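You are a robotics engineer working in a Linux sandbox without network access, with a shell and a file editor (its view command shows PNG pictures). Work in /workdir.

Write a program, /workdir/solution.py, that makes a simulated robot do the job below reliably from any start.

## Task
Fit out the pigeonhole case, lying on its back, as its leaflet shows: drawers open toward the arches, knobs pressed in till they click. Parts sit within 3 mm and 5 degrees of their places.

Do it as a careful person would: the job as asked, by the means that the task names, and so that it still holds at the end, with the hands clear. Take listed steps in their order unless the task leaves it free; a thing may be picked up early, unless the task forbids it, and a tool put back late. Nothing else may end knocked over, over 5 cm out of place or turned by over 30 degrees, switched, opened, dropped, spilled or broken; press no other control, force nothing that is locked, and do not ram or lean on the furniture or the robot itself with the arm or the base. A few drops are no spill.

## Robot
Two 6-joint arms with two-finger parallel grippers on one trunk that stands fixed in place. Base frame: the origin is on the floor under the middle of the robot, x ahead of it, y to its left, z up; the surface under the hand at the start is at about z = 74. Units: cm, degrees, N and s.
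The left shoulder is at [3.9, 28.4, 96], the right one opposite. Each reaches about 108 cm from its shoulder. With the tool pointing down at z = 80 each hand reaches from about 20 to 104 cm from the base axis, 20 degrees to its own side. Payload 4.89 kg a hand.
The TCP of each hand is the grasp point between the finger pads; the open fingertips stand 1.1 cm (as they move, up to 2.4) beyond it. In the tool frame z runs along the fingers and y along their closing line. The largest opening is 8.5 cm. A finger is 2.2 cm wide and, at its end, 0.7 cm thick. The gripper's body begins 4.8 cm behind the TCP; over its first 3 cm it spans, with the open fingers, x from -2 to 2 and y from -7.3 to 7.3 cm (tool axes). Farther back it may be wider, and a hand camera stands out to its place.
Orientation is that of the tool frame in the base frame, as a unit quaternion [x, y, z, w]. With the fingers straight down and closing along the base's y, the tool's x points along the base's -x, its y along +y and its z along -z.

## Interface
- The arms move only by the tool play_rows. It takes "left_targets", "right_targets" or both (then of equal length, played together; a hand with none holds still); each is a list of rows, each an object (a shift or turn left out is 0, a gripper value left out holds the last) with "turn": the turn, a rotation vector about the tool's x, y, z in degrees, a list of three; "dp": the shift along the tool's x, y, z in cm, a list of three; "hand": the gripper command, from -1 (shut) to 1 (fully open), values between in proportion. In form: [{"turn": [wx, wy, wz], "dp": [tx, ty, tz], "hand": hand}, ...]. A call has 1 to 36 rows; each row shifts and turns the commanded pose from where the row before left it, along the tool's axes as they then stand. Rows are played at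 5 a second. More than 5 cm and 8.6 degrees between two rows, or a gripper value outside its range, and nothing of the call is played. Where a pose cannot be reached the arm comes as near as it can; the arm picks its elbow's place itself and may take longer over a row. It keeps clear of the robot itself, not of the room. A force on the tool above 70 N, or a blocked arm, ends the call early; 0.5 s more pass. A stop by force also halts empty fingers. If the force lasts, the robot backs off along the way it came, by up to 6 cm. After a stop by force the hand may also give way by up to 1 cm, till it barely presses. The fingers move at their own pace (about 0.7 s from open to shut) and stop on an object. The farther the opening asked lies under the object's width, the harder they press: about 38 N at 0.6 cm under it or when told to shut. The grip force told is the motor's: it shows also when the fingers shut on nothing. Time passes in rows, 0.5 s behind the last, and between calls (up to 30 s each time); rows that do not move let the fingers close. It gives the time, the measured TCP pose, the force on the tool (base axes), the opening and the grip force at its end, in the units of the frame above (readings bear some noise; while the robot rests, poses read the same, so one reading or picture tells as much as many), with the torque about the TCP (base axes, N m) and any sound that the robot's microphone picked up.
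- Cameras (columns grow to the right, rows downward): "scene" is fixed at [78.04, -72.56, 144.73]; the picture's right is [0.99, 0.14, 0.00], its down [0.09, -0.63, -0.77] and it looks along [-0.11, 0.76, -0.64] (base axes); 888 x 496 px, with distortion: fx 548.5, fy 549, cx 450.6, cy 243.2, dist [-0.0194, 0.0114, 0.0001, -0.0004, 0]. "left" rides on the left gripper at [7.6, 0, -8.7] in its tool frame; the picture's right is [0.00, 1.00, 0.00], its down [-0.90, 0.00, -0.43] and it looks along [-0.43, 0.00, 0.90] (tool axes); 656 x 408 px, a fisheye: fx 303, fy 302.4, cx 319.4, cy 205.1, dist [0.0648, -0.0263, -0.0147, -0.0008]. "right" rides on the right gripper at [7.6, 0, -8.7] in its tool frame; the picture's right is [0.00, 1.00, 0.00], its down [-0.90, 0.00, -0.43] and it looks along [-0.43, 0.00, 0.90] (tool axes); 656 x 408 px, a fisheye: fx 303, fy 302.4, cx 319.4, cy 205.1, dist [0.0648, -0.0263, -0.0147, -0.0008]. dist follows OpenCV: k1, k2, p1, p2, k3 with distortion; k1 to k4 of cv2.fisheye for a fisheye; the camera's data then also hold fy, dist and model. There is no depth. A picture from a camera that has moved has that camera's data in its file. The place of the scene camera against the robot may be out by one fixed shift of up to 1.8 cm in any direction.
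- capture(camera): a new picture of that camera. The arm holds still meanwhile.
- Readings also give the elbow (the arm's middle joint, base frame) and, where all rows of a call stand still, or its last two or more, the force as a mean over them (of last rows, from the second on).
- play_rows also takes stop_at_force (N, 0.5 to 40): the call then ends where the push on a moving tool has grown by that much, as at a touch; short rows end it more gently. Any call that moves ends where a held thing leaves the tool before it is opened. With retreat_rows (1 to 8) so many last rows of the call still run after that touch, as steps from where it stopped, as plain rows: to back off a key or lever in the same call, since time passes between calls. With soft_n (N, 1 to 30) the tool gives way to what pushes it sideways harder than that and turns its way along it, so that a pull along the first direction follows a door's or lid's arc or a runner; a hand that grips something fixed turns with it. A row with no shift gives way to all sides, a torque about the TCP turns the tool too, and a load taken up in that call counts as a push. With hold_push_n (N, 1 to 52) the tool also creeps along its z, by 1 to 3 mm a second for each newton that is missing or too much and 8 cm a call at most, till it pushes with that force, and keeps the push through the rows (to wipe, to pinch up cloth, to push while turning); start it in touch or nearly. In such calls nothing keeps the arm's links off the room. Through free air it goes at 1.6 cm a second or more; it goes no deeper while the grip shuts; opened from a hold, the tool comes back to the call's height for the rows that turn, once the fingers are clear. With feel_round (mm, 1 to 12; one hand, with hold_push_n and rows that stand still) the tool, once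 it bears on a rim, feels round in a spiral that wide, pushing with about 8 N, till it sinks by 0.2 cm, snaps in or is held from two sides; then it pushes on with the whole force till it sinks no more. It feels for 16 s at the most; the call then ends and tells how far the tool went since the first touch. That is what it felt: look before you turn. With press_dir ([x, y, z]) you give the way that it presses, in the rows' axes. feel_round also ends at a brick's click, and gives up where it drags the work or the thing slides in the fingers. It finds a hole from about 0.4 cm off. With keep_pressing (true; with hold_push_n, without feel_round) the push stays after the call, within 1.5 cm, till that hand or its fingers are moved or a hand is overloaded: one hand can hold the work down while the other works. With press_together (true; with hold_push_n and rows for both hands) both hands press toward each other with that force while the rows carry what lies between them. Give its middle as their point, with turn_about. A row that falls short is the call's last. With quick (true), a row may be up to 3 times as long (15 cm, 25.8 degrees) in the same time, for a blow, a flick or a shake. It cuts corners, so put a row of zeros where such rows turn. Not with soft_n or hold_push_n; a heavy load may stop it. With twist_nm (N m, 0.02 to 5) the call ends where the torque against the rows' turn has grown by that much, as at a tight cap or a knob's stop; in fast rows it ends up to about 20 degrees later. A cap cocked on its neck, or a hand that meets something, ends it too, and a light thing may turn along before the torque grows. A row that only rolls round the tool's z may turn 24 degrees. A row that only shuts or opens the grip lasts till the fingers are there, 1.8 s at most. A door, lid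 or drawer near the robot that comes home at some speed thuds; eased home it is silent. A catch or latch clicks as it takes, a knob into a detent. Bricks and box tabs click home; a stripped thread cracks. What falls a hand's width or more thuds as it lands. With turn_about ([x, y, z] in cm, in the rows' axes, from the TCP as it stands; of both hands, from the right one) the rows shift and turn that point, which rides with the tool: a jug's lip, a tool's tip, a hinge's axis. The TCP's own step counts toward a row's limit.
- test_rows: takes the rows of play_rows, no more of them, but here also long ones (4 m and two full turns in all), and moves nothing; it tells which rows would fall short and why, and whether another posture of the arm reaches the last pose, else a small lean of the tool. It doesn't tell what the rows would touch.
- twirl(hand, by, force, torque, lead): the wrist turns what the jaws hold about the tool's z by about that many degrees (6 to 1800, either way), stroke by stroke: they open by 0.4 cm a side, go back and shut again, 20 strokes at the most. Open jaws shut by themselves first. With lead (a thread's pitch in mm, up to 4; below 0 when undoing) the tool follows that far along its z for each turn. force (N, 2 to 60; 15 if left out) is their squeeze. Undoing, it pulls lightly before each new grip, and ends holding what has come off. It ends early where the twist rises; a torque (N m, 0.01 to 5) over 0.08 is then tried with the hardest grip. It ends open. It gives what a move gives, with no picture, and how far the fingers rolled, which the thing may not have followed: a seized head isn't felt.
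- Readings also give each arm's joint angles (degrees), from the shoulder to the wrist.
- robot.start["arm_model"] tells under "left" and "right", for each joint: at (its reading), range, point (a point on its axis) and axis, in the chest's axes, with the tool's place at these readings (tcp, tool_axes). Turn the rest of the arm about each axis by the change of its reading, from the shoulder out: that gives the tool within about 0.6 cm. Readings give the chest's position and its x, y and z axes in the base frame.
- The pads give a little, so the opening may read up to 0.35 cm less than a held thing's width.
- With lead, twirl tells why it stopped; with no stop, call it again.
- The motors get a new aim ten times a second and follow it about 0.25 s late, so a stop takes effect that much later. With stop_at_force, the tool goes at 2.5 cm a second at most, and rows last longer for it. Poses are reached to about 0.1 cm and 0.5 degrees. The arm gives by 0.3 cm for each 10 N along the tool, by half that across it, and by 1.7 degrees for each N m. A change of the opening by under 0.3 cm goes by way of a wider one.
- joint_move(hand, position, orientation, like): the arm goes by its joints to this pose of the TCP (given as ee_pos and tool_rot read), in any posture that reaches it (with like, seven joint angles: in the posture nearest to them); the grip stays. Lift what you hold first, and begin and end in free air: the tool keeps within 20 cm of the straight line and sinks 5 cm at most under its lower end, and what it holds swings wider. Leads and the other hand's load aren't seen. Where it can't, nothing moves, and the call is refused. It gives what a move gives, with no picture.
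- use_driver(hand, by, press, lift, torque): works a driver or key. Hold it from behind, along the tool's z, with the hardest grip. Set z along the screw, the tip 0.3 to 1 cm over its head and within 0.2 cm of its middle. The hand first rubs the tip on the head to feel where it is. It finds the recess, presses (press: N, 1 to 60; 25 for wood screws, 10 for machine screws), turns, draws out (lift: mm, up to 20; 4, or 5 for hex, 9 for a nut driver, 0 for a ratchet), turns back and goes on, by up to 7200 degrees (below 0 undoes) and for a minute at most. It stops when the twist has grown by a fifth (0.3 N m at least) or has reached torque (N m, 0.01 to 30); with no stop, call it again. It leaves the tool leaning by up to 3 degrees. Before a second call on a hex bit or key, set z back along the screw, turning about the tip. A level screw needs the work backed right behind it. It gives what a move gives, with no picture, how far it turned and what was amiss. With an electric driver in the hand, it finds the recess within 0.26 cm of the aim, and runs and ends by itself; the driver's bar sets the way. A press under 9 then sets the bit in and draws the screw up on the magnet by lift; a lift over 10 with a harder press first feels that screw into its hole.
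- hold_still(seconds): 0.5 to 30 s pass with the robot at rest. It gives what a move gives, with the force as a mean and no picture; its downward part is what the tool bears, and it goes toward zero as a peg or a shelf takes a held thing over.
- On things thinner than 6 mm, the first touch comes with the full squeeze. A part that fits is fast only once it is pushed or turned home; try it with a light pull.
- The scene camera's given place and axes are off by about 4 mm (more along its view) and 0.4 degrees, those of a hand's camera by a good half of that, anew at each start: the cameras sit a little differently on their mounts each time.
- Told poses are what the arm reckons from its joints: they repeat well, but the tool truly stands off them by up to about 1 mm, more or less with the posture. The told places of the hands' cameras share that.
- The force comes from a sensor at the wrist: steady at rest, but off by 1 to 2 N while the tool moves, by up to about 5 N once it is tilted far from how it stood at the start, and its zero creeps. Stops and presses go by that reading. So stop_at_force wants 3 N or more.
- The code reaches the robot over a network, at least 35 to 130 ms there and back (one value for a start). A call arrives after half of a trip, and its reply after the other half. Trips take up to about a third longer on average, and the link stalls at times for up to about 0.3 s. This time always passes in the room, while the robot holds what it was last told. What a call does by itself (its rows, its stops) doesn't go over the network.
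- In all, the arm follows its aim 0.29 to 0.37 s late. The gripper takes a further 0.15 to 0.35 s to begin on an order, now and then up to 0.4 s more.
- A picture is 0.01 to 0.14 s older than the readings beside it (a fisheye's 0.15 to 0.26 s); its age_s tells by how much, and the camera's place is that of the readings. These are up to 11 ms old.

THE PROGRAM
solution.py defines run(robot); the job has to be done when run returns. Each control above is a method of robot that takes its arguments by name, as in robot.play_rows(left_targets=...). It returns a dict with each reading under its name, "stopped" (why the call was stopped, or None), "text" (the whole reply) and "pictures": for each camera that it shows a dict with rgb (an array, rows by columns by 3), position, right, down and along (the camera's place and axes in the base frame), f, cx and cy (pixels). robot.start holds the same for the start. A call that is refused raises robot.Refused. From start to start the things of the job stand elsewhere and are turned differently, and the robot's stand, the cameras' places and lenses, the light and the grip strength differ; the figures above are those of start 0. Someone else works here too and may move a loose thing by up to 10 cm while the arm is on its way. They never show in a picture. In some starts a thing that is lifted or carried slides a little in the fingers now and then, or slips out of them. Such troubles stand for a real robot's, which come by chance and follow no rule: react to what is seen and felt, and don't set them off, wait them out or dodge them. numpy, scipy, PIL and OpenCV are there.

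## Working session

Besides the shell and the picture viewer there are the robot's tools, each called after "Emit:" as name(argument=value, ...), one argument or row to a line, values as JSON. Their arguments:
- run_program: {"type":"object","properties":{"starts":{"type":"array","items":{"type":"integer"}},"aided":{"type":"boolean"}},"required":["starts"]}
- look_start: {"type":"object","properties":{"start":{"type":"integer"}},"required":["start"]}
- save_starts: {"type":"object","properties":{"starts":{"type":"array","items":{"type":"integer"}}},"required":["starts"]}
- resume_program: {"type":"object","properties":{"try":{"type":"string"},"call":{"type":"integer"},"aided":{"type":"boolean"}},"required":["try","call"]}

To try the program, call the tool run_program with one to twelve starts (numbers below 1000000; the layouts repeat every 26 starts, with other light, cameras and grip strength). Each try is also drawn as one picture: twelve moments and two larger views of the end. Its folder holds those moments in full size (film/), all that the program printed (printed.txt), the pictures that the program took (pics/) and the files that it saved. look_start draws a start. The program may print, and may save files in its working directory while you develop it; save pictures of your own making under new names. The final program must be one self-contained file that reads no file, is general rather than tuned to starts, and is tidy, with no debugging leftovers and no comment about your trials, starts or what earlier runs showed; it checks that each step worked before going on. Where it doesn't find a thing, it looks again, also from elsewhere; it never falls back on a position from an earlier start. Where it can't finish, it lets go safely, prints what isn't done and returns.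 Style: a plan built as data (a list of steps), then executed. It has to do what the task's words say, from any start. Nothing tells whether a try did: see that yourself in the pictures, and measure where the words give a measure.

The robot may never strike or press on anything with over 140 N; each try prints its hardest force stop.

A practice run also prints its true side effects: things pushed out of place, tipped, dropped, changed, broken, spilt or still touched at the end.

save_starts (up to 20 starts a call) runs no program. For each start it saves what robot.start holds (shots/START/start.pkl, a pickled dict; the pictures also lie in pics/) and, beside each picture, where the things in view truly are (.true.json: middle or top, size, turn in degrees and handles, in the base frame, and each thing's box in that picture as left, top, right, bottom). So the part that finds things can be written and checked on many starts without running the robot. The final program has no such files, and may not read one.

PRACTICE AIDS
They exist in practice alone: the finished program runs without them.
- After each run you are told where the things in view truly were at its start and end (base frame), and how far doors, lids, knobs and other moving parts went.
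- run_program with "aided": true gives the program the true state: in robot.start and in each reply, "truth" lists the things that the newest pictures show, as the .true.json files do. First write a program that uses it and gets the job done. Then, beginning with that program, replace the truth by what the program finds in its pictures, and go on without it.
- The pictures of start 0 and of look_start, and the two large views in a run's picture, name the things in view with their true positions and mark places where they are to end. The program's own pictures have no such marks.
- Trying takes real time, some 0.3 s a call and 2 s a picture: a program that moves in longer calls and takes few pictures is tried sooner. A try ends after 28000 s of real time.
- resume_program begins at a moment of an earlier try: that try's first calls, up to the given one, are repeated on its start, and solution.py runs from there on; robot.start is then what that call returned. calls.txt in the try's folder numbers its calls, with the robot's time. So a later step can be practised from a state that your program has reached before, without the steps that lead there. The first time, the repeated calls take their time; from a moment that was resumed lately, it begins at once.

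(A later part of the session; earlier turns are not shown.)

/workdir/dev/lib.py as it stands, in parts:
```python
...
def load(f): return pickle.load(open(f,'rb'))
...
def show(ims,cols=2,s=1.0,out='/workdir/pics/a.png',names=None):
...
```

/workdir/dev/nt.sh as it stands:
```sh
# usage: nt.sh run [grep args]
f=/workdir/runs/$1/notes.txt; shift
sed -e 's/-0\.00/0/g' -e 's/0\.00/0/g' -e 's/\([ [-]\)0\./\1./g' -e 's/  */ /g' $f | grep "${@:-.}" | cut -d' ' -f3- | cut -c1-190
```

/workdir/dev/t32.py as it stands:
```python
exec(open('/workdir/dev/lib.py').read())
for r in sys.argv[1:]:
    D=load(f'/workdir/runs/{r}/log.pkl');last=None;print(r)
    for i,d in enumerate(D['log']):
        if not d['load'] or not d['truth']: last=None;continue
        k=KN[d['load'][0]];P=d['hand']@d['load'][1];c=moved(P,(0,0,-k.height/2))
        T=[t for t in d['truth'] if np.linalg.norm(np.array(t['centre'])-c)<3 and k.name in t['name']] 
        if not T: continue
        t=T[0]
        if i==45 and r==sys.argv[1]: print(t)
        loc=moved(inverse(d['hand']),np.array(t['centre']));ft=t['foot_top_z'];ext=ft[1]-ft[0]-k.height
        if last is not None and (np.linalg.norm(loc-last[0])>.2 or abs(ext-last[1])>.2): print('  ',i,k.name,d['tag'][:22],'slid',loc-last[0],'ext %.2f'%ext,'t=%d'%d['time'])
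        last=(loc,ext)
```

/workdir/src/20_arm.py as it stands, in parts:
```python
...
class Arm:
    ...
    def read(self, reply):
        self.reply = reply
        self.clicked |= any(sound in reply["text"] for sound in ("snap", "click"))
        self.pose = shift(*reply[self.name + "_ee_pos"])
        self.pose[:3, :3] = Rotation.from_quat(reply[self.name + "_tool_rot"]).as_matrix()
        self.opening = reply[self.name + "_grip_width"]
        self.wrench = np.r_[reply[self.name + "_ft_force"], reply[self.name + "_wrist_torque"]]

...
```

Emit:
run_program(
  starts=[2,4,7,8,11,12,15,17,19,21,22,25],
  aided=true,
)

```text
start 2: the program ran to its end; ended at 808 s after 492 calls; force stops 0; side effects: none; picture: runs/019_start2/film.png
truly, at the start (base frame, cm): pigeonhole case middle [68.4, 23.5, 79.2], turned -45.0 degrees; grooved divider middle [45.5, 47.6, 78.6], turned -45.0 degrees; grooved divider middle [48.9, 44.2, 78.6], turned -45.0 degrees; grooved divider middle [52.3, 40.8, 78.6], turned -45.0 degrees; shelf slat middle [83.2, 1.2, 78.6], turned -45.0 degrees; stamp drawer middle [37.3, 36.4, 78.2], turned 73.0 degrees; arched valance middle [58.5, 3.5, 74.4], turned -4.0 degrees; shelf slat middle [86.3, 4.3, 78.6], turned -45.0 degrees; stamp drawer middle [35.0, 26.7, 78.2], turned -37.0 degrees; arched valance middle [68.8, -5.2, 74.4], turned -46.0 degrees; shelf slat middle [89.4, 7.4, 78.6], turned -45.0 degrees; stamp drawer middle [44.1, 29.2, 78.2], turned 122.0 degrees; arched valance middle [64.1, 7.8, 74.4], turned -37.0 degrees; shelf slat middle [92.6, 10.5, 78.6], turned -45.0 degrees; stamp drawer middle [47.4, 17.3, 78.2], turned 7.0 degrees; arched valance middle [73.1, 0.2, 74.4], turned -42.0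 degrees
truly, at the end (base frame, cm): pigeonhole case middle [68.4, 23.5, 79.2], turned -45.0 degrees; grooved divider middle [74.1, 17.5, 79.0], turned -45.0 degrees; grooved divider middle [68.4, 23.4, 79.0], turned -45.0 degrees; grooved divider middle [62.6, 29.2, 79.0], turned -45.0 degrees; shelf slat middle [57.7, 30.2, 79.0], turned -45.0 degrees; stamp drawer middle [37.3, 36.4, 78.2], turned 73.0 degrees; arched valance middle [58.5, 3.5, 74.4], turned -4.0 degrees; shelf slat middle [69.3, 18.5, 79.0], turned -46.0 degrees; stamp drawer middle [35.0, 26.7, 78.2], turned -37.0 degrees; arched valance middle [68.8, -5.2, 74.4], turned -46.0 degrees; shelf slat middle [89.5, 7.4, 79.4], turned -44.0 degrees; stamp drawer middle [44.1, 29.2, 78.2], turned 122.0 degrees; arched valance middle [64.1, 7.8, 74.4], turned -37.0 degrees; shelf slat middle [63.6, 24.4, 79.0], turned 135.0 degrees; stamp drawer middle [47.4, 17.3, 78.2], turned 7.0 degrees; arched valance middle [73.1, 0.2, 74.4], turned -42.0 degrees
Stopped: no slat can be taken to its place.  Not fitted: 1 x slat, 4 x drawer, 4 x knob, 4 x valance, 1 x cornice

start 4: the program ran to its end; ended at 1129 s after 620 calls; force stops 0; side effects: none; picture: runs/019_start4/film.png
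truly, at the start (base frame, cm): pigeonhole case middle [74.6, 12.0, 79.2], turned 154.0 degrees; grooved divider middle [49.0, 29.9, 78.6], turned -45.0 degrees; grooved divider middle [52.4, 26.5, 78.6], turned -45.0 degrees; grooved divider middle [55.8, 23.1, 78.6], turned -45.0 degrees; shelf slat middle [86.8, -16.5, 78.6], turned -45.0 degrees; stamp drawer middle [38.5, 9.9, 78.2], turned -53.0 degrees; arched valance middle [63.5, -14.3, 74.4], turned -17.0 degrees; shelf slat middle [89.9, -13.4, 78.6], turned -45.0 degrees; stamp drawer middle [39.3, 18.1, 78.2], turned 140.0 degrees; arched valance middle [70.6, -22.0, 74.4], turned -28.0 degrees; shelf slat middle [93.0, -10.3, 78.6], turned -45.0 degrees; stamp drawer middle [54.1, -8.4, 78.2], turned 110.0 degrees; arched valance middle [47.7, 6.6, 74.4], turned 42.0 degrees; shelf slat middle [96.1, -7.1, 78.6], turned -45.0 degrees; stamp drawer middle [59.0, -0.8, 78.2], turned 6.0 degrees; arched valance middle [76.4, -17.3, 74.4], turned -28.0 degrees
truly, at the end (base frame, cm): pigeonhole case middle [74.6, 12.0, 79.2], turned 154.0 degrees; grooved divider middle [74.6, 12.1, 79.0], turned 154.0 degrees; grooved divider middle [82.1, 8.6, 79.0], turned 154.0 degrees; grooved divider middle [67.3, 15.8, 79.0], turned 154.0 degrees; shelf slat middle [64.8, 20.0, 79.0], turned 154.0 degrees; stamp drawer middle [38.5, 9.9, 78.2], turned -53.0 degrees; arched valance middle [63.5, -14.3, 74.4], turned -17.0 degrees; shelf slat middle [89.6, -13.0, 79.5], turned -44.0 degrees; stamp drawer middle [39.3, 18.1, 78.2], turned 140.0 degrees; arched valance middle [70.6, -22.0, 74.4], turned -28.0 degrees; shelf slat middle [72.2, 16.4, 79.0], turned -27.0 degrees; stamp drawer middle [54.1, -8.4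, 78.2], turned 110.0 degrees; arched valance middle [47.7, 6.6, 74.4], turned 42.0 degrees; shelf slat middle [96.1, -7.1, 78.6], turned -45.0 degrees; stamp drawer middle [59.0, -0.8, 78.2], turned 6.0 degrees; arched valance middle [76.4, -17.3, 74.4], turned -28.0 degrees
Stopped: no slat was found.  Not fitted: 2 x slat, 4 x drawer, 4 x knob, 4 x valance, 1 x cornice

start 7: the program ran to its end; ended at 1429 s after 873 calls; force stops 0; side effects: none; picture: runs/019_start7/film.png
truly, at the start (base frame, cm): pigeonhole case middle [50.0, -36.8, 79.2], turned -90.0 degrees; grooved divider middle [50.8, -3.5, 78.6], turned -90.0 degrees; grooved divider middle [50.8, -8.3, 78.6], turned -90.0 degrees; grooved divider middle [50.8, -13.1, 78.6], turned -90.0 degrees; shelf slat middle [44.7, -63.0, 78.6], turned -90.0 degrees; stamp drawer middle [30.9, -3.6, 78.2], turned -108.0 degrees; arched valance middle [30.4, -41.6, 74.4], turned 103.0 degrees; shelf slat middle [49.1, -63.0, 78.6], turned -90.0 degrees; stamp drawer middle [62.3, -22.2, 78.2], turned 96.0 degrees; arched valance middle [29.0, -55.8, 74.4], turned -74.0 degrees; shelf slat middle [53.5, -63.0, 78.6], turned -90.0 degrees; stamp drawer middle [29.9, -24.2, 78.2], turned -44.0 degrees; arched valance middle [36.7, -43.6, 74.4], turned -88.0 degrees; shelf slat middle [57.9, -63.0, 78.6], turned -90.0 degrees; stamp drawer middle [36.0, -33.3, 78.2], turned -88.0 degrees; arched valance middle [38.6, -57.6, 74.4], turned 13.0 degrees
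truly, at the end (base frame, cm): pigeonhole case middle [50.0, -36.8, 79.2], turned -90.0 degrees; grooved divider middle [49.9, -45.0, 79.0], turned -90.0 degrees; grooved divider middle [49.9, -36.8, 79.0], turned -90.0 degrees; grooved divider middle [49.9, -28.6, 79.0], turned -90.0 degrees; shelf slat middle [47.3, -40.9, 79.0], turned -90.0 degrees; stamp drawer middle [44.8, -49.0, 79.0], turned -90.0 degrees; arched valance middle [30.4, -41.6, 74.4], turned 103.0 degrees; shelf slat middle [47.2, -49.0, 79.0], turned -90.0 degrees; stamp drawer middle [44.9, -40.8, 79.0], turned -90.0 degrees; arched valance middle [29.0, -55.8, 74.4], turned -74.0 degrees; shelf slat middle [47.2, -32.7, 79.0], turned -90.0 degrees; stamp drawer middle [44.8, -32.7, 79.0], turned -90.0 degrees; arched valance middle [36.7, -43.6, 74.4], turned -88.0 degrees; shelf slat middle [47.2, -24.5, 79.0], turned -89.0 degrees; stamp drawer middle [44.7, -24.4, 79.0], turned -90.0 degrees; arched valance middle [38.6, -57.6, 74.4], turned 13.0 degrees
Stopped: no clear way for the left hand.  Not fitted: 4 x valance, 1 x cornice
EXC Trouble('no clear way for the left hand')

start 8: the program ran to its end; ended at 1790 s after 1161 calls; force stops 0; side effects: none; picture: runs/019_start8/film.png
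truly, at the start (base frame, cm): pigeonhole case middle [69.0, 21.1, 79.2], turned 125.0 degrees; grooved divider middle [45.5, 40.5, 78.6], turned -45.0 degrees; grooved divider middle [48.9, 37.1, 78.6], turned -45.0 degrees; grooved divider middle [52.3, 33.7, 78.6], turned -45.0 degrees; shelf slat middle [83.2, -5.9, 78.6], turned -45.0 degrees; stamp drawer middle [32.9, 24.5, 78.2], turned 97.0 degrees; arched valance middle [48.6, 4.1, 74.4], turned 144.0 degrees; shelf slat middle [86.3, -2.8, 78.6], turned -45.0 degrees; stamp drawer middle [41.1, 17.3, 78.2], turned 40.0 degrees; arched valance middle [58.0, 6.4, 74.4], turned -140.0 degrees; shelf slat middle [89.4, 0.4, 78.6], turned -45.0 degrees; stamp drawer middle [51.9, 12.0, 78.2], turned -104.0 degrees; arched valance middle [63.2, -8.1, 74.4], turned 140.0 degrees; shelf slat middle [92.6, 3.5, 78.6], turned -45.0 degrees; stamp drawer middle [63.2, 1.4, 78.2], turned 141.0 degrees; arched valance middle [70.5, -5.6, 74.4], turned -43.0 degrees
truly, at the end (base frame, cm): pigeonhole case middle [69.0, 21.1, 79.2], turned 125.0 degrees; grooved divider middle [64.4, 27.9, 79.0], turned 125.0 degrees; grooved divider middle [69.1, 21.2, 79.0], turned 125.0 degrees; grooved divider middle [73.9, 14.5, 79.0], turned 125.0 degrees; shelf slat middle [64.3, 32.8, 79.0], turned 125.0 degrees; stamp drawer middle [66.2, 34.2, 79.0], turned 125.0 degrees; arched valance middle [57.4, 28.0, 82.8], turned 125.0 degrees; shelf slat middle [68.9, 26.1, 79.0], turned 125.0 degrees; stamp drawer middle [71.0, 27.5, 79.0], turned 125.0 degrees; arched valance middle [66.8, 14.6, 82.8], turned 125.0 degrees; shelf slat middle [73.7, 19.4, 79.0], turned 126.0 degrees; stamp drawer middle [80.2, 14.0, 79.0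], turned 125.0 degrees; arched valance middle [71.5, 7.9, 82.8], turned 124.0 degrees; shelf slat middle [78.4, 12.7, 79.0], turned -56.0 degrees; stamp drawer middle [75.6, 20.7, 79.0], turned 125.0 degrees; arched valance middle [62.2, 21.3, 82.8], turned 125.0 degrees

start 11: the program ran to its end; ended at 1893 s after 1243 calls; force stops 0; side effects: none; picture: runs/019_start11/film.png
truly, at the start (base frame, cm): pigeonhole case middle [72.7, 10.1, 79.2], turned -58.0 degrees; grooved divider middle [45.5, 26.4, 78.6], turned -45.0 degrees; grooved divider middle [48.9, 23.0, 78.6], turned -45.0 degrees; grooved divider middle [52.3, 19.6, 78.6], turned -45.0 degrees; shelf slat middle [83.2, -20.0, 78.6], turned -45.0 degrees; stamp drawer middle [30.3, 13.0, 78.2], turned 43.0 degrees; arched valance middle [62.2, -20.7, 74.4], turned -58.0 degrees; shelf slat middle [86.3, -16.9, 78.6], turned -45.0 degrees; stamp drawer middle [38.9, 11.3, 78.2], turned 22.0 degrees; arched valance middle [68.4, -28.4, 74.4], turned -24.0 degrees; shelf slat middle [89.4, -13.8, 78.6], turned -45.0 degrees; stamp drawer middle [44.3, 2.4, 78.2], turned -96.0 degrees; arched valance middle [57.7, -10.8, 74.4], turned -55.0 degrees; shelf slat middle [92.6, -10.7, 78.6], turned -45.0 degrees; stamp drawer middle [50.1, -5.0, 78.2], turned -162.0 degrees; arched valance middle [67.2, -17.3, 74.4], turned -37.0 degrees
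truly, at the end (base frame, cm): pigeonhole case middle [72.7, 10.1, 79.2], turned -58.0 degrees; grooved divider middle [76.9, 3.1, 79.0], turned -58.0 degrees; grooved divider middle [72.6, 10.0, 79.0], turned -58.0 degrees; grooved divider middle [68.2, 17.0, 79.0], turned -58.0 degrees; shelf slat middle [68.1, 12.1, 79.0], turned 123.0 degrees; stamp drawer middle [74.7, -3.0, 79.0], turned -58.0 degrees; arched valance middle [75.1, 16.5, 82.8], turned -58.0 degrees; shelf slat middle [76.8, -1.8, 79.0], turned -58.0 degrees; stamp drawer middle [66.1, 10.9, 79.0], turned -57.0 degrees; arched valance middle [79.5, 9.5, 82.8], turned -58.0 degrees; shelf slat middle [72.5, 5.2, 79.0], turned -58.0 degrees; stamp drawer middle [70.5, 4.0, 79.0], turned -58.0 degrees; arched valance middle [70.8, 23.4, 82.8], turned -58.0 degrees; shelf slat middle [63.7, 19.0, 79.0], turned 122.0 degrees; stamp drawer middle [61.7, 17.8, 79.0], turned -58.0 degrees; arched valance middle [83.8, 2.6, 82.8], turned -58.0 degrees

start 12: the program ran to its end; ended at 1419 s after 882 calls; force stops 0; side effects: none; picture: runs/019_start12/film.png
truly, at the start (base frame, cm): pigeonhole case middle [68.4, 9.3, 79.2], turned -45.0 degrees; grooved divider middle [45.5, 33.4, 78.6], turned -45.0 degrees; grooved divider middle [48.9, 30.1, 78.6], turned -45.0 degrees; grooved divider middle [52.3, 26.7, 78.6], turned -45.0 degrees; shelf slat middle [83.2, -12.9, 78.6], turned -45.0 degrees; stamp drawer middle [38.3, 17.9, 78.2], turned 70.0 degrees; arched valance middle [71.6, -13.3, 74.4], turned -15.0 degrees; shelf slat middle [86.3, -9.8, 78.6], turned -45.0 degrees; stamp drawer middle [46.4, 11.5, 78.2], turned 110.0 degrees; arched valance middle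 [61.5, -16.8, 74.4], turned -40.0 degrees; shelf slat middle [89.4, -6.7, 78.6], turned -45.0 degrees; stamp drawer middle [53.1, -0.3, 78.2], turned -75.0 degrees; arched valance middle [61.4, -6.7, 74.4], turned -46.0 degrees; shelf slat middle [92.6, -3.6, 78.6], turned -45.0 degrees; stamp drawer middle [84.7, 16.3, 78.2], turned 150.0 degrees; arched valance middle [82.2, -19.5, 74.4], turned 135.0 degrees
truly, at the end (base frame, cm): pigeonhole case middle [68.4, 9.3, 79.2], turned -45.0 degrees; grooved divider middle [74.1, 3.4, 79.0], turned -45.0 degrees; grooved divider middle [68.3, 9.2, 79.0], turned -45.0 degrees; grooved divider middle [62.4, 14.9, 79.0], turned -45.0 degrees; shelf slat middle [69.3, 4.4, 79.0], turned -45.0 degrees; stamp drawer middle [67.7, 2.8, 79.0], turned -45.0 degrees; arched valance middle [71.6, -13.3, 74.4], turned -15.0 degrees; shelf slat middle [75.1, -1.4, 79.0], turned -45.0 degrees; stamp drawer middle [56.1, 14.4, 79.0], turned -45.0 degrees; arched valance middle [61.5, -16.8, 74.4], turned -40.0 degrees; shelf slat middle [57.7, 16.0, 79.0], turned 134.0 degrees; stamp drawer middle [61.8, 8.5, 79.0], turned -45.0 degrees; arched valance middle [61.4, -6.7, 74.4], turned -46.0 degrees; shelf slat middle [63.5, 10.1, 79.0], turned -45.0 degrees; stamp drawer middle [73.4, -3.1, 79.0], turned -45.0 degrees; arched valance middle [82.2, -19.5, 74.4], turned 135.0 degrees
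Stopped: no knob can be taken to its place.  Not fitted: 2 x knob, 4 x valance, 1 x cornice

start 15: the program ran to its end; ended at 2100 s after 1313 calls; force stops 0; side effects: none; picture: runs/019_start15/film.png
truly, at the start (base frame, cm): pigeonhole case middle [68.4, 2.3, 79.2], turned -45.0 degrees; grooved divider middle [45.5, 26.4, 78.6], turned -45.0 degrees; grooved divider middle [48.9, 23.0, 78.6], turned -45.0 degrees; grooved divider middle [52.3, 19.6, 78.6], turned -45.0 degrees; shelf slat middle [83.2, -20.0, 78.6], turned -45.0 degrees; stamp drawer middle [33.0, 16.6, 78.2], turned -161.0 degrees; arched valance middle [70.9, -21.6, 74.4], turned 138.0 degrees; shelf slat middle [86.3, -16.9, 78.6], turned -45.0 degrees; stamp drawer middle [35.4, 6.7, 78.2], turned 154.0 degrees; arched valance middle [67.3, -26.7, 74.4], turned -47.0 degrees; shelf slat middle [89.4, -13.8, 78.6], turned -45.0 degrees; stamp drawer middle [44.5, 0.3, 78.2], turned 114.0 degrees; arched valance middle [64.2, -13.9, 74.4], turned -59.0 degrees; shelf slat middle [92.6, -10.7, 78.6], turned -45.0 degrees; stamp drawer middle [54.4, -7.1, 78.2], turned -50.0 degrees; arched valance middle [98.2, -3.9, 74.4], turned 73.0 degrees
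truly, at the end (base frame, cm): pigeonhole case middle [68.4, 2.2, 79.2], turned -45.0 degrees; grooved divider middle [74.0, -3.8, 79.0], turned -45.0 degrees; grooved divider middle [68.2, 2.0, 79.0], turned -45.0 degrees; grooved divider middle [62.5, 7.9, 79.0], turned -45.0 degrees; shelf slat middle [75.1, -8.5, 79.0], turned -44.0 degrees; stamp drawer middle [73.3, -10.2, 79.0], turned -45.0 degrees; arched valance middle [63.7, 14.8, 82.8], turned -45.0 degrees; shelf slat middle [69.3, -2.8, 79.0], turned -45.0 degrees; stamp drawer middle [61.8, 1.5, 79.0], turned -45.0 degrees; arched valance middle [69.3, 8.9, 82.8], turned -45.0 degrees; shelf slat middle [63.5, 3.1, 79.0], turned 135.0 degrees; stamp drawer middle [56.1, 7.3, 79.0], turned -45.0 degrees; arched valance middle [81.0, -2.6, 82.8], turned -45.0 degrees; shelf slat middle [57.7, 8.9, 79.0], turned -45.0 degrees; stamp drawer middle [67.6, -4.5, 79.0], turned -45.0 degrees; arched valance middle [75.1, 3.1, 82.8], turned -45.0 degrees

start 17: the program ran to its end; ended at 1989 s after 1217 calls; force stops 0; side effects: none; picture: runs/019_start17/film.png
truly, at the start (base frame, cm): pigeonhole case middle [67.9, 15.3, 79.2], turned -68.0 degrees; grooved divider middle [41.9, 37.0, 78.6], turned -45.0 degrees; grooved divider middle [45.3, 33.6, 78.6], turned -45.0 degrees; grooved divider middle [48.7, 30.2, 78.6], turned -45.0 degrees; shelf slat middle [79.7, -9.4, 78.6], turned -45.0 degrees; stamp drawer middle [27.7, 24.2, 78.2], turned -120.0 degrees; arched valance middle [57.2, -3.5, 74.4], turned -53.0 degrees; shelf slat middle [82.8, -6.3, 78.6], turned -45.0 degrees; stamp drawer middle [35.0, 18.6, 78.2], turned -46.0 degrees; arched valance middle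 [47.9, -1.4, 74.4], turned -52.0 degrees; shelf slat middle [85.9, -3.2, 78.6], turned -45.0 degrees; stamp drawer middle [43.4, 11.8, 78.2], turned 132.0 degrees; arched valance middle [76.1, -13.1, 74.4], turned 135.0 degrees; shelf slat middle [89.0, -0.1, 78.6], turned -45.0 degrees; stamp drawer middle [50.2, 5.1, 78.2], turned -59.0 degrees; arched valance middle [66.1, -15.9, 74.4], turned 141.0 degrees
truly, at the end (base frame, cm): pigeonhole case middle [67.9, 15.3, 79.2], turned -68.0 degrees; grooved divider middle [64.6, 22.9, 79.0], turned -68.0 degrees; grooved divider middle [70.7, 7.6, 79.0], turned -68.0 degrees; grooved divider middle [67.7, 15.3, 79.0], turned -68.0 degrees; shelf slat middle [66.7, 10.5, 79.0], turned 112.0 degrees; stamp drawer middle [67.6, 2.0, 79.0], turned -68.0 degrees; arched valance middle [68.4, 28.8, 82.8], turned -69.0 degrees; shelf slat middle [69.8, 2.9, 79.0], turned -68.0 degrees; stamp drawer middle [61.5, 17.3, 79.0], turned -68.0 degrees; arched valance middle [71.5, 21.2, 82.8], turned -68.0 degrees; shelf slat middle [63.7, 18.1, 79.0], turned 112.0 degrees; stamp drawer middle [58.5, 24.9, 79.0], turned -68.0 degrees; arched valance middle [77.5, 5.9, 82.8], turned -68.0 degrees; shelf slat middle [60.7, 25.7, 79.0], turned -69.0 degrees; stamp drawer middle [64.5, 9.6, 79.0], turned -68.0 degrees; arched valance middle [74.5, 13.6, 82.8], turned -68.0 degrees

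start 19: the program ran to its end; ended at 1509 s after 939 calls; force stops 0; side effects: none; picture: runs/019_start19/film.png
truly, at the start (base frame, cm): pigeonhole case middle [68.3, -4.7, 79.2], turned -47.0 degrees; grooved divider middle [45.5, 19.3, 78.6], turned -45.0 degrees; grooved divider middle [48.9, 15.9, 78.6], turned -45.0 degrees; grooved divider middle [52.3, 12.5, 78.6], turned -45.0 degrees; shelf slat middle [83.2, -27.1, 78.6], turned -45.0 degrees; stamp drawer middle [30.4, 4.9, 78.2], turned -109.0 degrees; arched valance middle [59.0, -21.4, 74.4], turned -50.0 degrees; shelf slat middle [86.3, -24.0, 78.6], turned -45.0 degrees; stamp drawer middle [38.5, 0.3, 78.2], turned -118.0 degrees; arched valance middle [69.8, -35.2, 74.4], turned 62.0 degrees; shelf slat middle [89.4, -20.9, 78.6], turned -45.0 degrees; stamp drawer middle [49.1, -7.6, 78.2], turned -31.0 degrees; arched valance middle [66.5, -21.4, 74.4], turned -45.0 degrees; shelf slat middle [92.6, -17.7, 78.6], turned -45.0 degrees; stamp drawer middle [53.0, -14.8, 78.2], turned -132.0 degrees; arched valance middle [82.5, -48.1, 74.4], turned -35.0 degrees
truly, at the end (base frame, cm): pigeonhole case middle [68.3, -4.7, 79.2], turned -47.0 degrees; grooved divider middle [73.8, -10.8, 79.0], turned -47.0 degrees; grooved divider middle [68.2, -4.9, 79.0], turned -47.0 degrees; grooved divider middle [62.4, 1.0, 79.0], turned -47.0 degrees; shelf slat middle [63.4, -3.7, 79.0], turned -46.0 degrees; stamp drawer middle [73.1, -17.2, 79.0], turned -47.0 degrees; arched valance middle [59.0, -21.4, 74.4], turned -50.0 degrees; shelf slat middle [74.7, -15.6, 79.0], turned -47.0 degrees; stamp drawer middle [56.0, 0.6, 79.0], turned -46.0 degrees; arched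 valance middle [69.8, -35.2, 74.4], turned 62.0 degrees; shelf slat middle [69.1, -9.7, 79.0], turned -46.0 degrees; stamp drawer middle [61.7, -5.3, 79.0], turned -46.0 degrees; arched valance middle [66.5, -21.4, 74.4], turned -45.0 degrees; shelf slat middle [57.7, 2.2, 79.0], turned -47.0 degrees; stamp drawer middle [67.3, -11.3, 79.0], turned -47.0 degrees; arched valance middle [82.5, -48.1, 74.4], turned -35.0 degrees
Stopped: the knob is not where it was.  Not fitted: 1 x knob, 4 x valance, 1 x cornice

start 21: the program ran to its end; ended at 1876 s after 1142 calls; force stops 0; side effects: none; picture: runs/019_start21/film.png
truly, at the start (base frame, cm): pigeonhole case middle [69.5, 20.5, 79.2], turned -57.0 degrees; grooved divider middle [45.5, 40.5, 78.6], turned -45.0 degrees; grooved divider middle [48.9, 37.1, 78.6], turned -45.0 degrees; grooved divider middle [52.3, 33.7, 78.6], turned -45.0 degrees; shelf slat middle [83.2, -5.9, 78.6], turned -45.0 degrees; stamp drawer middle [38.1, 29.9, 78.2], turned -125.0 degrees; arched valance middle [60.0, -1.1, 74.4], turned -38.0 degrees; shelf slat middle [86.3, -2.8, 78.6], turned -45.0 degrees; stamp drawer middle [41.7, 20.6, 78.2], turned -107.0 degrees; arched valance middle [69.1, -11.1, 74.4], turned -57.0 degrees; shelf slat middle [89.4, 0.4, 78.6], turned -45.0 degrees; stamp drawer middle [48.0, 13.8, 78.2], turned 162.0 degrees; arched valance middle [62.7, 3.9, 74.4], turned -56.0 degrees; shelf slat middle [92.6, 3.5, 78.6], turned -45.0 degrees; stamp drawer middle [52.2, 4.6, 78.2], turned -49.0 degrees; arched valance middle [72.2, -6.4, 74.4], turned -48.0 degrees
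truly, at the end (base frame, cm): pigeonhole case middle [69.5, 20.5, 79.2], turned -57.0 degrees; grooved divider middle [73.8, 13.6, 79.0], turned -57.0 degrees; grooved divider middle [69.3, 20.4, 79.0], turned -57.0 degrees; grooved divider middle [64.9, 27.4, 79.0], turned -57.0 degrees; shelf slat middle [69.3, 15.6, 79.0], turned -57.0 degrees; stamp drawer middle [71.8, 7.4, 79.0], turned -56.0 degrees; arched valance middle [76.2, 20.1, 82.8], turned -57.0 degrees; shelf slat middle [73.8, 8.7, 79.0], turned 123.0 degrees; stamp drawer middle [62.8, 21.2, 79.0], turned -57.0 degrees; arched valance middle [80.8, 13.2, 82.8], turned -56.0 degrees; shelf slat middle [64.9, 22.4, 79.0], turned -57.0 degrees; stamp drawer middle [58.4, 28.0, 79.0], turned -56.0 degrees; arched valance middle [67.4, 33.9, 82.8], turned -57.0 degrees; shelf slat middle [60.4, 29.3, 79.0], turned -56.0 degrees; stamp drawer middle [67.3, 14.3, 79.0], turned -57.0 degrees; arched valance middle [71.8, 27.0, 82.8], turned -57.0 degrees

start 22: the program ran to its end; ended at 1582 s after 989 calls; force stops 0; side effects: none; picture: runs/019_start22/film.png
truly, at the start (base frame, cm): pigeonhole case middle [73.3, 8.8, 79.2], turned -55.0 degrees; grooved divider middle [45.5, 26.4, 78.6], turned -45.0 degrees; grooved divider middle [48.9, 23.0, 78.6], turned -45.0 degrees; grooved divider middle [52.3, 19.6, 78.6], turned -45.0 degrees; shelf slat middle [83.2, -20.0, 78.6], turned -45.0 degrees; stamp drawer middle [43.8, 11.7, 78.2], turned 124.0 degrees; arched valance middle [58.2, -16.3, 74.4], turned -48.0 degrees; shelf slat middle [86.3, -16.9, 78.6], turned -45.0 degrees; stamp drawer middle [38.1, 3.7, 78.2], turned -46.0 degrees; arched valance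 middle [99.6, -28.1, 74.4], turned 49.0 degrees; shelf slat middle [89.4, -13.8, 78.6], turned -45.0 degrees; stamp drawer middle [46.8, -2.8, 78.2], turned -127.0 degrees; arched valance middle [62.7, -10.9, 74.4], turned -45.0 degrees; shelf slat middle [92.6, -10.7, 78.6], turned -45.0 degrees; stamp drawer middle [54.4, -6.8, 78.2], turned -117.0 degrees; arched valance middle [71.0, -23.5, 74.4], turned 99.0 degrees
truly, at the end (base frame, cm): pigeonhole case middle [73.3, 8.8, 79.2], turned -55.0 degrees; grooved divider middle [77.7, 1.9, 79.0], turned -55.0 degrees; grooved divider middle [73.0, 8.6, 79.0], turned -55.0 degrees; grooved divider middle [68.4, 15.3, 79.0], turned -55.0 degrees; shelf slat middle [77.9, -3.0, 79.0], turned -54.0 degrees; stamp drawer middle [71.3, 2.4, 79.0], turned -55.0 degrees; arched valance middle [58.2, -16.3, 74.4], turned -48.0 degrees; shelf slat middle [73.2, 3.7, 79.0], turned -55.0 degrees; stamp drawer middle [61.9, 15.8, 79.0], turned -55.0 degrees; arched valance middle [99.6, -28.1, 74.4], turned 49.0 degrees; shelf slat middle [68.5, 10.4, 79.0], turned -55.0 degrees; stamp drawer middle [76.1, -4.3, 79.0], turned -55.0 degrees; arched valance middle [62.7, -10.9, 74.4], turned -45.0 degrees; shelf slat middle [63.9, 17.2, 79.0], turned -56.0 degrees; stamp drawer middle [66.7, 9.2, 79.0], turned -54.0 degrees; arched valance middle [71.0, -23.5, 74.4], turned 99.0 degrees
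Stopped: the knob is not where it was.  Not fitted: 1 x knob, 4 x valance, 1 x cornice

start 25: the program ran to its end; ended at 1647 s after 1060 calls; force stops 0; side effects: none; picture: runs/019_start25/film.png
truly, at the start (base frame, cm): pigeonhole case middle [50.5, -37.8, 79.2], turned -90.0 degrees; grooved divider middle [50.8, -3.5, 78.6], turned -90.0 degrees; grooved divider middle [50.8, -8.3, 78.6], turned -90.0 degrees; grooved divider middle [50.8, -13.1, 78.6], turned -90.0 degrees; shelf slat middle [44.7, -63.0, 78.6], turned -90.0 degrees; stamp drawer middle [36.8, -4.0, 78.2], turned -71.0 degrees; arched valance middle [32.2, -34.6, 74.4], turned -150.0 degrees; shelf slat middle [49.1, -63.0, 78.6], turned -90.0 degrees; stamp drawer middle [29.8, -13.3, 78.2], turned -90.0 degrees; arched valance middle [30.9, -58.2, 74.4], turned -95.0 degrees; shelf slat middle [53.5, -63.0, 78.6], turned -90.0 degrees; stamp drawer middle [34.1, -23.3, 78.2], turned -45.0 degrees; arched valance middle [36.2, -45.0, 74.4], turned -91.0 degrees; shelf slat middle [57.9, -63.0, 78.6], turned -90.0 degrees; stamp drawer middle [29.3, -46.0, 78.2], turned 77.0 degrees; arched valance middle [36.2, -55.8, 74.4], turned -88.0 degrees
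truly, at the end (base frame, cm): pigeonhole case middle [50.5, -37.8, 79.2], turned -90.0 degrees; grooved divider middle [50.3, -46.0, 79.0], turned -90.0 degrees; grooved divider middle [50.2, -29.6, 79.0], turned -90.0 degrees; grooved divider middle [50.4, -37.8, 79.0], turned -90.0 degrees; shelf slat middle [47.7, -41.9, 79.0], turned 89.0 degrees; stamp drawer middle [45.3, -41.9, 79.0], turned -91.0 degrees; arched valance middle [55.9, -25.5, 82.8], turned -90.0 degrees; shelf slat middle [47.7, -50.1, 79.0], turned -89.0 degrees; stamp drawer middle [45.2, -25.6, 79.0], turned -90.0 degrees; arched valance middle [30.9, -58.2, 74.4], turned -95.0 degrees; shelf slat middle [47.6, -33.7, 79.0], turned -90.0 degrees; stamp drawer middle [45.4, -33.7, 79.0], turned -89.0 degrees; arched valance middle [36.2, -45.0, 74.4], turned -91.0 degrees; shelf slat middle [47.6, -25.5, 79.0], turned -90.0 degrees; stamp drawer middle [45.3, -50.1, 79.0], turned -90.0 degrees; arched valance middle [56.0, -50.1, 82.8], turned -90.0 degrees
Stopped: no clear way for the left hand.  Not fitted: 2 x valance, 1 x cornice
```

```bash
cd /workdir; export OMP_NUM_THREADS=1; python dev/t32.py 019_start2 019_start4 019_start7 019_start8 019_start11 019_start12 019_start15 019_start17 019_start19 019_start21 019_start22 019_start25 | grep -v "^{" | cut -c1-100 | sed 's/insert.fit_in.work//' | head -60; for n in 2 4 7 8 11 12 15 17 19 21 22 25; do echo -n "$n: "; sh dev/nt.sh 019_start$n -E " (move|rest|trouble|shake)" | awk '{if($2=="move")printf " %s",substr($3,1,2); else if($2=="shake")printf "~"; else if($2=="rest")printf "."; else printf "[%s %s]",$1,$NF}'; echo; done
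```

```text
019_start2
   36 divider  slid [0.19 0.13 2.06] ext 0.00 t=302
   37 divider  slid [-0.04 -0.03 -0.  ] ext 0.30 t=304
   42 divider  slid [0.05 0.02 0.49] ext 0.00 t=389
   48 slat  slid [-0.05 -0.01  0.41] ext 0.00 t=466
   71 slat  slid [-0.14 -0.06  0.71] ext 0.00 t=669
   77 slat  slid [ 0.02 -0.03  0.33] ext 0.10 t=749
019_start4
019_start7
019_start8
   54 slat  slid [0.19 0.02 0.37] ext 0.20 t=558
   55 slat  slid [ 0.04 -0.04  0.03] ext 0.00 t=561
   61 slat  slid [-0.08 -0.03  0.53] ext 0.10 t=648
019_start11
   34 divider  slid [ 0.07 -0.02 -0.04] ext 0.40 t=260
019_start12
   48 slat  slid [-0.01  0.    0.66] ext 0.00 t=453
019_start15
   48 slat  slid [ 0.09 -0.05  0.92] ext 0.00 t=468
019_start17
019_start19
019_start21
019_start22
019_start25
   38 divider  slid [-0.05 -0.03  0.66] ext 0.10 t=331
2:  di~. di. di. sl. sl[v53 fingers] sl. sl.
4:  di. di. di. sl. sl[v53 fingers] sl. sl[v94 was]
7:  di. di. di. sl. sl. sl. sl. dr. dr. dr. dr. kn. kn. kn. kn. va[v115 hand] va[v119 hand] va[v123 sent]
8:  di~. di. di. sl. sl. sl. sl. dr. dr. dr. dr. kn. kn. kn. kn. va~. va. va. va. co co~.
11:  di~~.. di. di. sl. sl. sl. sl. dr. dr. dr. dr. kn. kn. kn. kn. va. va. va. va va. co co.
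12:  di. di. di. sl. sl. sl. sl. dr. dr. dr. dr~. kn. kn.
15:  di. di. di. sl. sl. sl. sl. dr. dr. dr. dr. kn. kn. kn. kn~. va[v118 was] va. va~. va[v137 sent] va. va va~. co[v158 fingers] co co[v169 fingers] co~.
17:  di. di. di. sl. sl. sl. sl. dr. dr. dr. dr. kn. kn. kn. kn. va. va. va. va va. co co~~..
19:  di. di. di. sl. sl. sl. sl. dr. dr. dr. dr. kn. kn. kn[v106 was] kn[v112 fingers] kn[v117 was] kn[v122 was] kn. kn[v133 was] kn[v138 was]
21:  di. di. di. sl. sl. sl. sl. dr. dr. dr. dr. kn. kn. kn. kn. va. va. va. va. co co.
22:  di. di. di. sl. sl. sl. sl. dr. dr. dr. dr. kn. kn. kn. kn[v123 was] kn[v128 was] kn[v134 was] kn[v139 was] kn[v145 was] kn[v151 was]
25:  di. di~. di. sl. sl. sl. sl. dr. dr. dr. dr~. kn. kn. kn. kn. va~. va[v122 hand] va[v126 hand] va[v130 hand] va[v134 hand] va~. va[v144 hand] va[v148 hand]
```

```bash
cd /workdir; export OMP_NUM_THREADS=1; cat > dev/w.sh <<'E'
# usage: w.sh run from to [grep -v pattern]
awk -v a=$2 -v b=$3 '{v=substr($3,2)+0; if(v>=a&&v<=b)print}' /workdir/runs/$1/notes.txt | sed -e 's/-0\.00/0/g' -e 's/0\.00/0/g' -e 's/\([ [-]\)0\./\1./g' -e 's/  */ /g' | grep -v -E "${4:-feel|divider \.|case |stop_at_force}" | cut -c1-170
E
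sh dev/w.sh 019_start2 50 54;  sh dev/w.sh 019_start4 50 54; sh dev/w.sh 019_start4 90 96; cat > dev/t38.py <<'E'
exec(open('/workdir/dev/lib.py').read())
D=load(f'/workdir/runs/{sys.argv[1]}/log.pkl');last={}
for i in range(int(sys.argv[3]),int(sys.argv[4])+1):
    d=D['log'][i];s=str([(t['centre'],t['tilt'],t['yaw']) for t in d['truth'] if sys.argv[2] in t['name']])
    print(i,d['tag'][:14],int(d['time']),d['hand'][:3,3].round(1),s if s!=last else '');last=s
E
python dev/t38.py 019_start2 slat 53 56;python dev/t38.py 019_start4 slat 53 56; sed -n 1,400p runs/019_start2/calls.txt | awk '$2>500 && $2<540' | tr '\n' ';'
```

```text
516s c320 v50 placed -.04 .97 [.10 -.03 0 0 0 .07]
517s c321 v50 move slat 4.10 left [89.50 7.47 82.90] G(0.6,0.0,0.0,0.0) 180 -10 1.00
524s c325 v51 pick .97 .96 [-.10 -.04 0 0 0 -.85]
531s c328 v52 pick .87 .84 [.06 -.01 0 0 0 .18]
538s c336 v53 shut .60 [.01 0 .01 0 .25 0] .77 [.02 .01 0 0 0 0]
541s c337 v53 > play_rows [] stopped in row 13 (left hand): the held thing left the tool; the commanded pose is now the measured one
541s c337 v53 trouble the slat is not in the fingers
569s c317 v50 placed -.01 .93 [.05 -.04 0 0 0 .24]
570s c318 v50 move slat 4.10 right [89.89 -13.33 82.90] G(0.6,0.0,0.0,0.0) 180 10 1.05
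578s c322 v51 pick .83 .83 [.01 .05 0 0 0 .30]
585s c325 v52 pick .84 .71 [.07 .01 0 0 0 .20]
592s c333 v53 shut .61 [.04 0 -.01 0 .27 0] 1.00 [0 .01 0 0 0 0]
596s c334 v53 > play_rows [] heard: thud
596s c334 v53 trouble the slat is not in the fingers
832s c461 v90 held .75 .75 [0 -.01 0 0 -.55 0]
832s c461 v90 divider 1.00 .04 -.21
835s c464 v91 held .83 .83 [0 .01 0 0 -.01 0]
835s c464 v91 divider 1.00 .01 -.18
878s c492 v91 rest 0 0 0 .03
887s c497 v91 push 0 [-.40 .30 -.40 -.09 -.17 .04]
889s c500 v92 placed 0 .89 [.08 .02 0 0 0 -.17]
890s c501 v92 move slat -12.30 left [96.17 -7.17 82.90] G(0.6,0.0,0.0,0.0) 0 40 6.30
912s c508 v93 pick .84 .94 [-.11 -.03 0 0 0 -.18]
919s c511 v94 pick .68 .36 [-.01 -.01 0 0 0 -.16]
919s c511 v94 trouble the slat is not where it was
53 pick/work/run 538 [89.3  7.6 82.9] [([57.8, 30.1, 79.0], 0, -45.0), ([86.3, 4.3, 78.6], 0, -45.0), ([89.5, 7.4, 78.6], 0, -45.0), ([92.6, 10.5, 78.6], 0, -45.0)]
54 look_at/seek/r 546 [ 88.    7.9 102. ] [([57.8, 30.1, 79.0], 0, -45.0), ([86.3, 4.3, 78.6], 0, -45.0), ([89.5, 7.4, 79.4], 13, -44.0), ([92.6, 10.5, 78.6], 0, -45.0)]
55 look_at/seek/r 561 [ 90.2   3.3 101.9] 
56 look_at/seek/r 577 [ 88.8   5.9 102. ] 
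53 pick/work/run 592 [ 89.7 -13.2  82.9] [([64.8, 20.0, 79.0], 0, 155.0), ([89.9, -13.4, 78.7], 0, -45.0), ([93.0, -10.3, 78.6], 0, -45.0), ([96.1, -7.1, 78.6], 0, -45.0)]
54 look_at/seek/r 608 [ 87.9 -16.6 102. ] [([64.8, 20.0, 79.0], 0, 155.0), ([89.6, -13.0, 79.5], 15, -44.0), ([93.0, -10.3, 78.6], 0, -45.0), ([96.1, -7.1, 78.6], 0, -45.0)]
55 look_at/seek/r 619 [ 86.5 -15.2 102.1] 
56 look_at/seek/r 623 [ 86.7 -11.5 102. ] 
308 500.6 s play_rows;309 501.9 s play_rows;310 503.1 s play_rows;311 504.4 s play_rows;312 505.6 s play_rows;313 507.3 s play_rows;314 509.0 s play_rows;315 510.4 s play_rows;316 511.3 s play_rows;317 514.4 s play_rows;318 515.4 s play_rows;319 516.5 s hold_still;320 516.5 s capture;321 517.4 s play_rows;322 521.5 s play_rows;323 523.0 s play_rows;324 524.0 s hold_still;325 524.1 s capture;326 530.0 s play_rows;327 531.1 s hold_still;328 531.1 s capture;329 532.1 s play_rows;330 532.9 s play_rows;331 533.8 s play_rows;332 534.6 s play_rows;333 535.5 s play_rows;334 537.0 s play_rows;335 538.0 s hold_still;336 538.0 s capture;
```

```bash
cd /workdir; export OMP_NUM_THREADS=1; cat > dev/t39.py <<'E'
exec(open('/workdir/dev/lib.py').read())
ims=[];names=[]
for a in sys.argv[3:]:
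    r,ids=a.split(':');D=load(f'/workdir/runs/{r}/log.pkl')
    for i in map(int,ids.split(',')): ims.append(cv2.imdecode(D['log'][i]['rgb'],1));names.append(f'{r[4:]} {i}')
show(ims,int(sys.argv[1]),float(sys.argv[2]),names=names)
E
python dev/t39.py 3 0.8 019_start2:53,54,55 019_start4:53,54,55
```

```text
(no output)
```

View /workdir/pics/a.png

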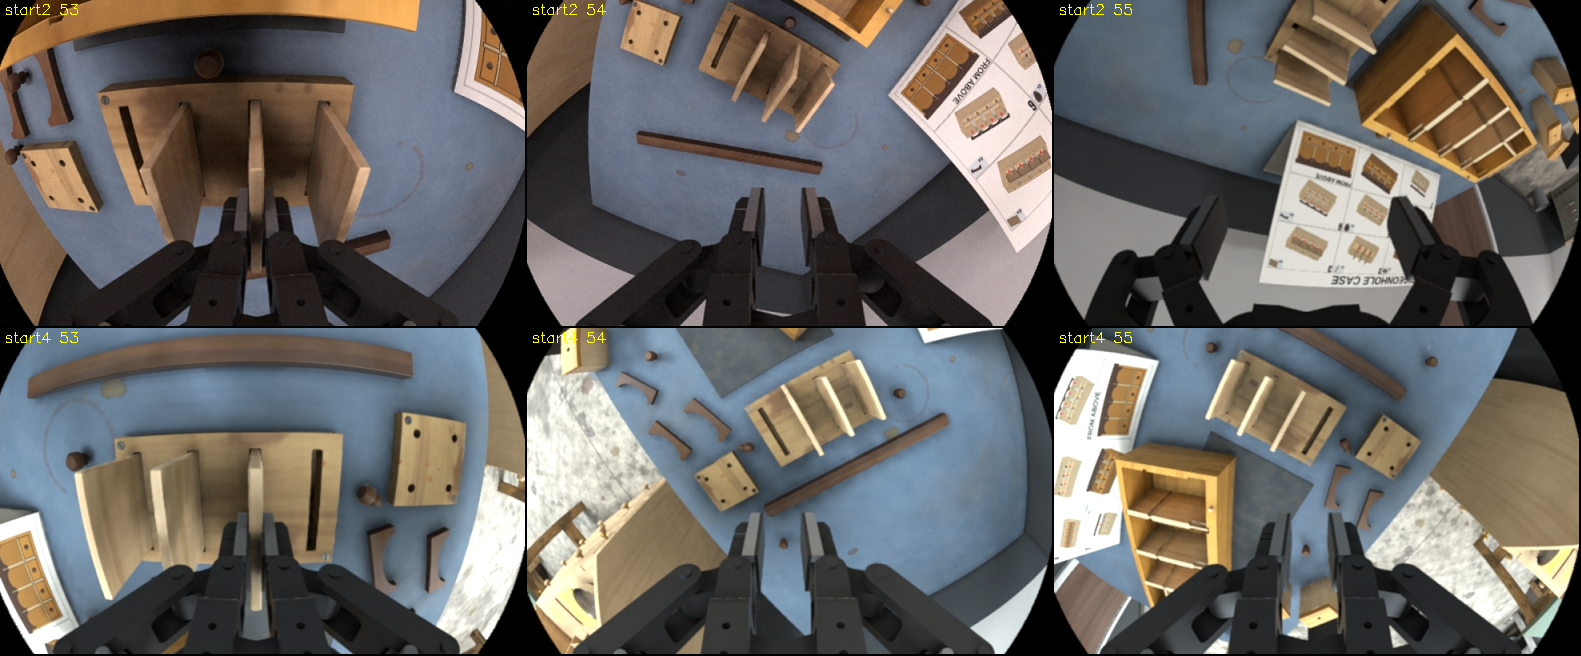

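```bash
cd /workdir; export OMP_NUM_THREADS=1; sh dev/w.sh 019_start15 116 119;  sh dev/w.sh 019_start15 134 139; sh dev/w.sh 019_start15 152 180 "feel|divider \.|case |stop_at_force|held|pick"; echo; sh dev/w.sh 019_start7 111 130 | cut -c1-150| grep -v "^ \|^$" | head -24; echo; sh dev/w.sh 019_start25 119 127
```

```text
1379s c883 v116 placed 0 .72 [.04 -.01 0 0 0 0]
1380s c884 v116 move valance -4.10 right [70.87 -21.67 74.90] G(7.7,90,0.0,0.0) 90 0 .02
1387s c888 v117 pick .64 .63 [.04 -.02 0 0 0 -.18]
1395s c891 v118 pick .39 .09 [.01 0 0 0 0 0]
1395s c891 v118 trouble the valance is not where it was
1560s c996 v134 placed -.03 .57 [.15 .14 0 0 0 -.27]
1561s c997 v134 move valance -12.30 right [71.81 -18.82 74.90] G(7.7,90,0.0,0.0) 90 -10 1.00
1566s c1001 v135 pick .73 .73 [-.01 -.05 0 0 0 -.06]
1574s c1004 v136 pick .43 .58 [.04 -.01 0 0 0 .01]
1582s c1012 v137 shut 7.71 [.02 0 -.09 0 .09 0] .57 [0 -.06 0 0 0 0]
1588s c1014 v137 > play_rows [] heard: thud | stopped in row 9 (right hand): the held thing left the tool; the commanded pose is now the measured one
1588s c1014 v137 trouble the right hand did not get where it was sent
1781s c1125 v153 shut 7.71 [-.04 0 -.02 0 -.04 0] .58 [0 .03 0 0 0 0]
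1812s c1148 v155 shake
1816s c1149 v155 rest 0 0 0 .54
1824s c1154 v155 push -.05 [-.50 .30 1.10 -.07 -.12 -.01]
1827s c1157 v156 placed -.05 .60 [-.09 .16 0 0 0 .21]
1828s c1158 v156 move cornice True right [105.73 -27.46 75.40] G(2.15,0.0,0,-35) 180 -40 10.14
1849s c1168 v158 trouble the cornice is not in the fingers
1866s c1179 v161 move cornice True right [102.78 -25.71 75.40] G(2.15,0.0,0,-20) 0 30 7.12
1894s c1194 v164 shut 2.20 [.06 0 -.21 0 .22 0] .54 [0 -.03 0 0 0 0]
1943s c1218 v164 move cornice 0 right [48.62 -6.14 75.40] G(2.15,0.0,0,0) 180 0 0
1975s c1239 v169 shut 2.20 [.01 0 .02 0 -.04 0] .84 [0 .04 0 0 0 0]
1979s c1240 v169 > play_rows [] heard: thud
1979s c1240 v169 trouble the cornice is not in the fingers
2004s c1254 v173 move cornice 0 right [48.59 -6.10 75.40] G(2.15,0.0,0,0) 0 0 0
2040s c1275 v178 shut 2.20 [-.02 0 .02 0 .02 0] .87 [0 -.03 0 0 0 0]
2070s c1297 v180 shake
2081s c1303 v180 rest 0 0 0 .02
2089s c1308 v180 push .07 [-.20 -.60 1.10 .04 -.05 0]

1302s c821 v111 placed 0 .73 [.01 .03 0 0 0 0]
1303s c822 v111 move valance -12.30 left [30.26 -41.70 74.90] G(7.7,90,0.0,0.0) 90 0 .30
1334s c836 v115 trouble no clear way for the left hand
1370s c852 v119 move valance -12.30 left [30.23 -41.62 74.90] G(7.7,90,0.0,0.0) -90 0 .34
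1380s c853 v119 trouble no clear way for the left hand
1406s c868 v123 move valance -4.10 left [30.27 -41.65 74.90] G(7.7,90,0.0,0.0) 90 10 1.30
1426s c871 v123 > play_rows [] left hand out of reach, approached as far as the arm can: row 14 (row 14: the arm would meet the other arm; short by .4
1426s c871 v123 trouble the left hand did not get where it was sent
1428s c873 v123 EXC Traceback (most recent call last):
1428s c873 v123 END

1306s c878 v119 shut 7.73 [0 0 -.01 0 0 0] .49 [0 -.03 0 0 0 0]
1314s c882 v120 held .32 .32 [0 0 -.01 0 .23 0]
1317s c885 v121 held .33 .33 [0 0 0 0 .23 0]
1335s c900 v121 shake
1342s c903 v121 rest 0 0 0 .53
1350s c908 v121 push -.02 [-2.20 .20 3.30 .13 -.17 .02]
1352s c911 v122 placed -.02 .50 [.11 .09 0 0 0 .16]
1353s c912 v122 move valance -4.10 left [36.24 -45.03 74.90] G(7.7,90,0.0,0.0) -90 -20 2.40
1353s c912 v122 trouble no clear way for the left hand
1389s c928 v126 move valance -4.10 left [36.27 -44.94 74.90] G(7.7,90,0.0,0.0) 90 20 2.72
1398s c929 v126 trouble no clear way for the left hand
```

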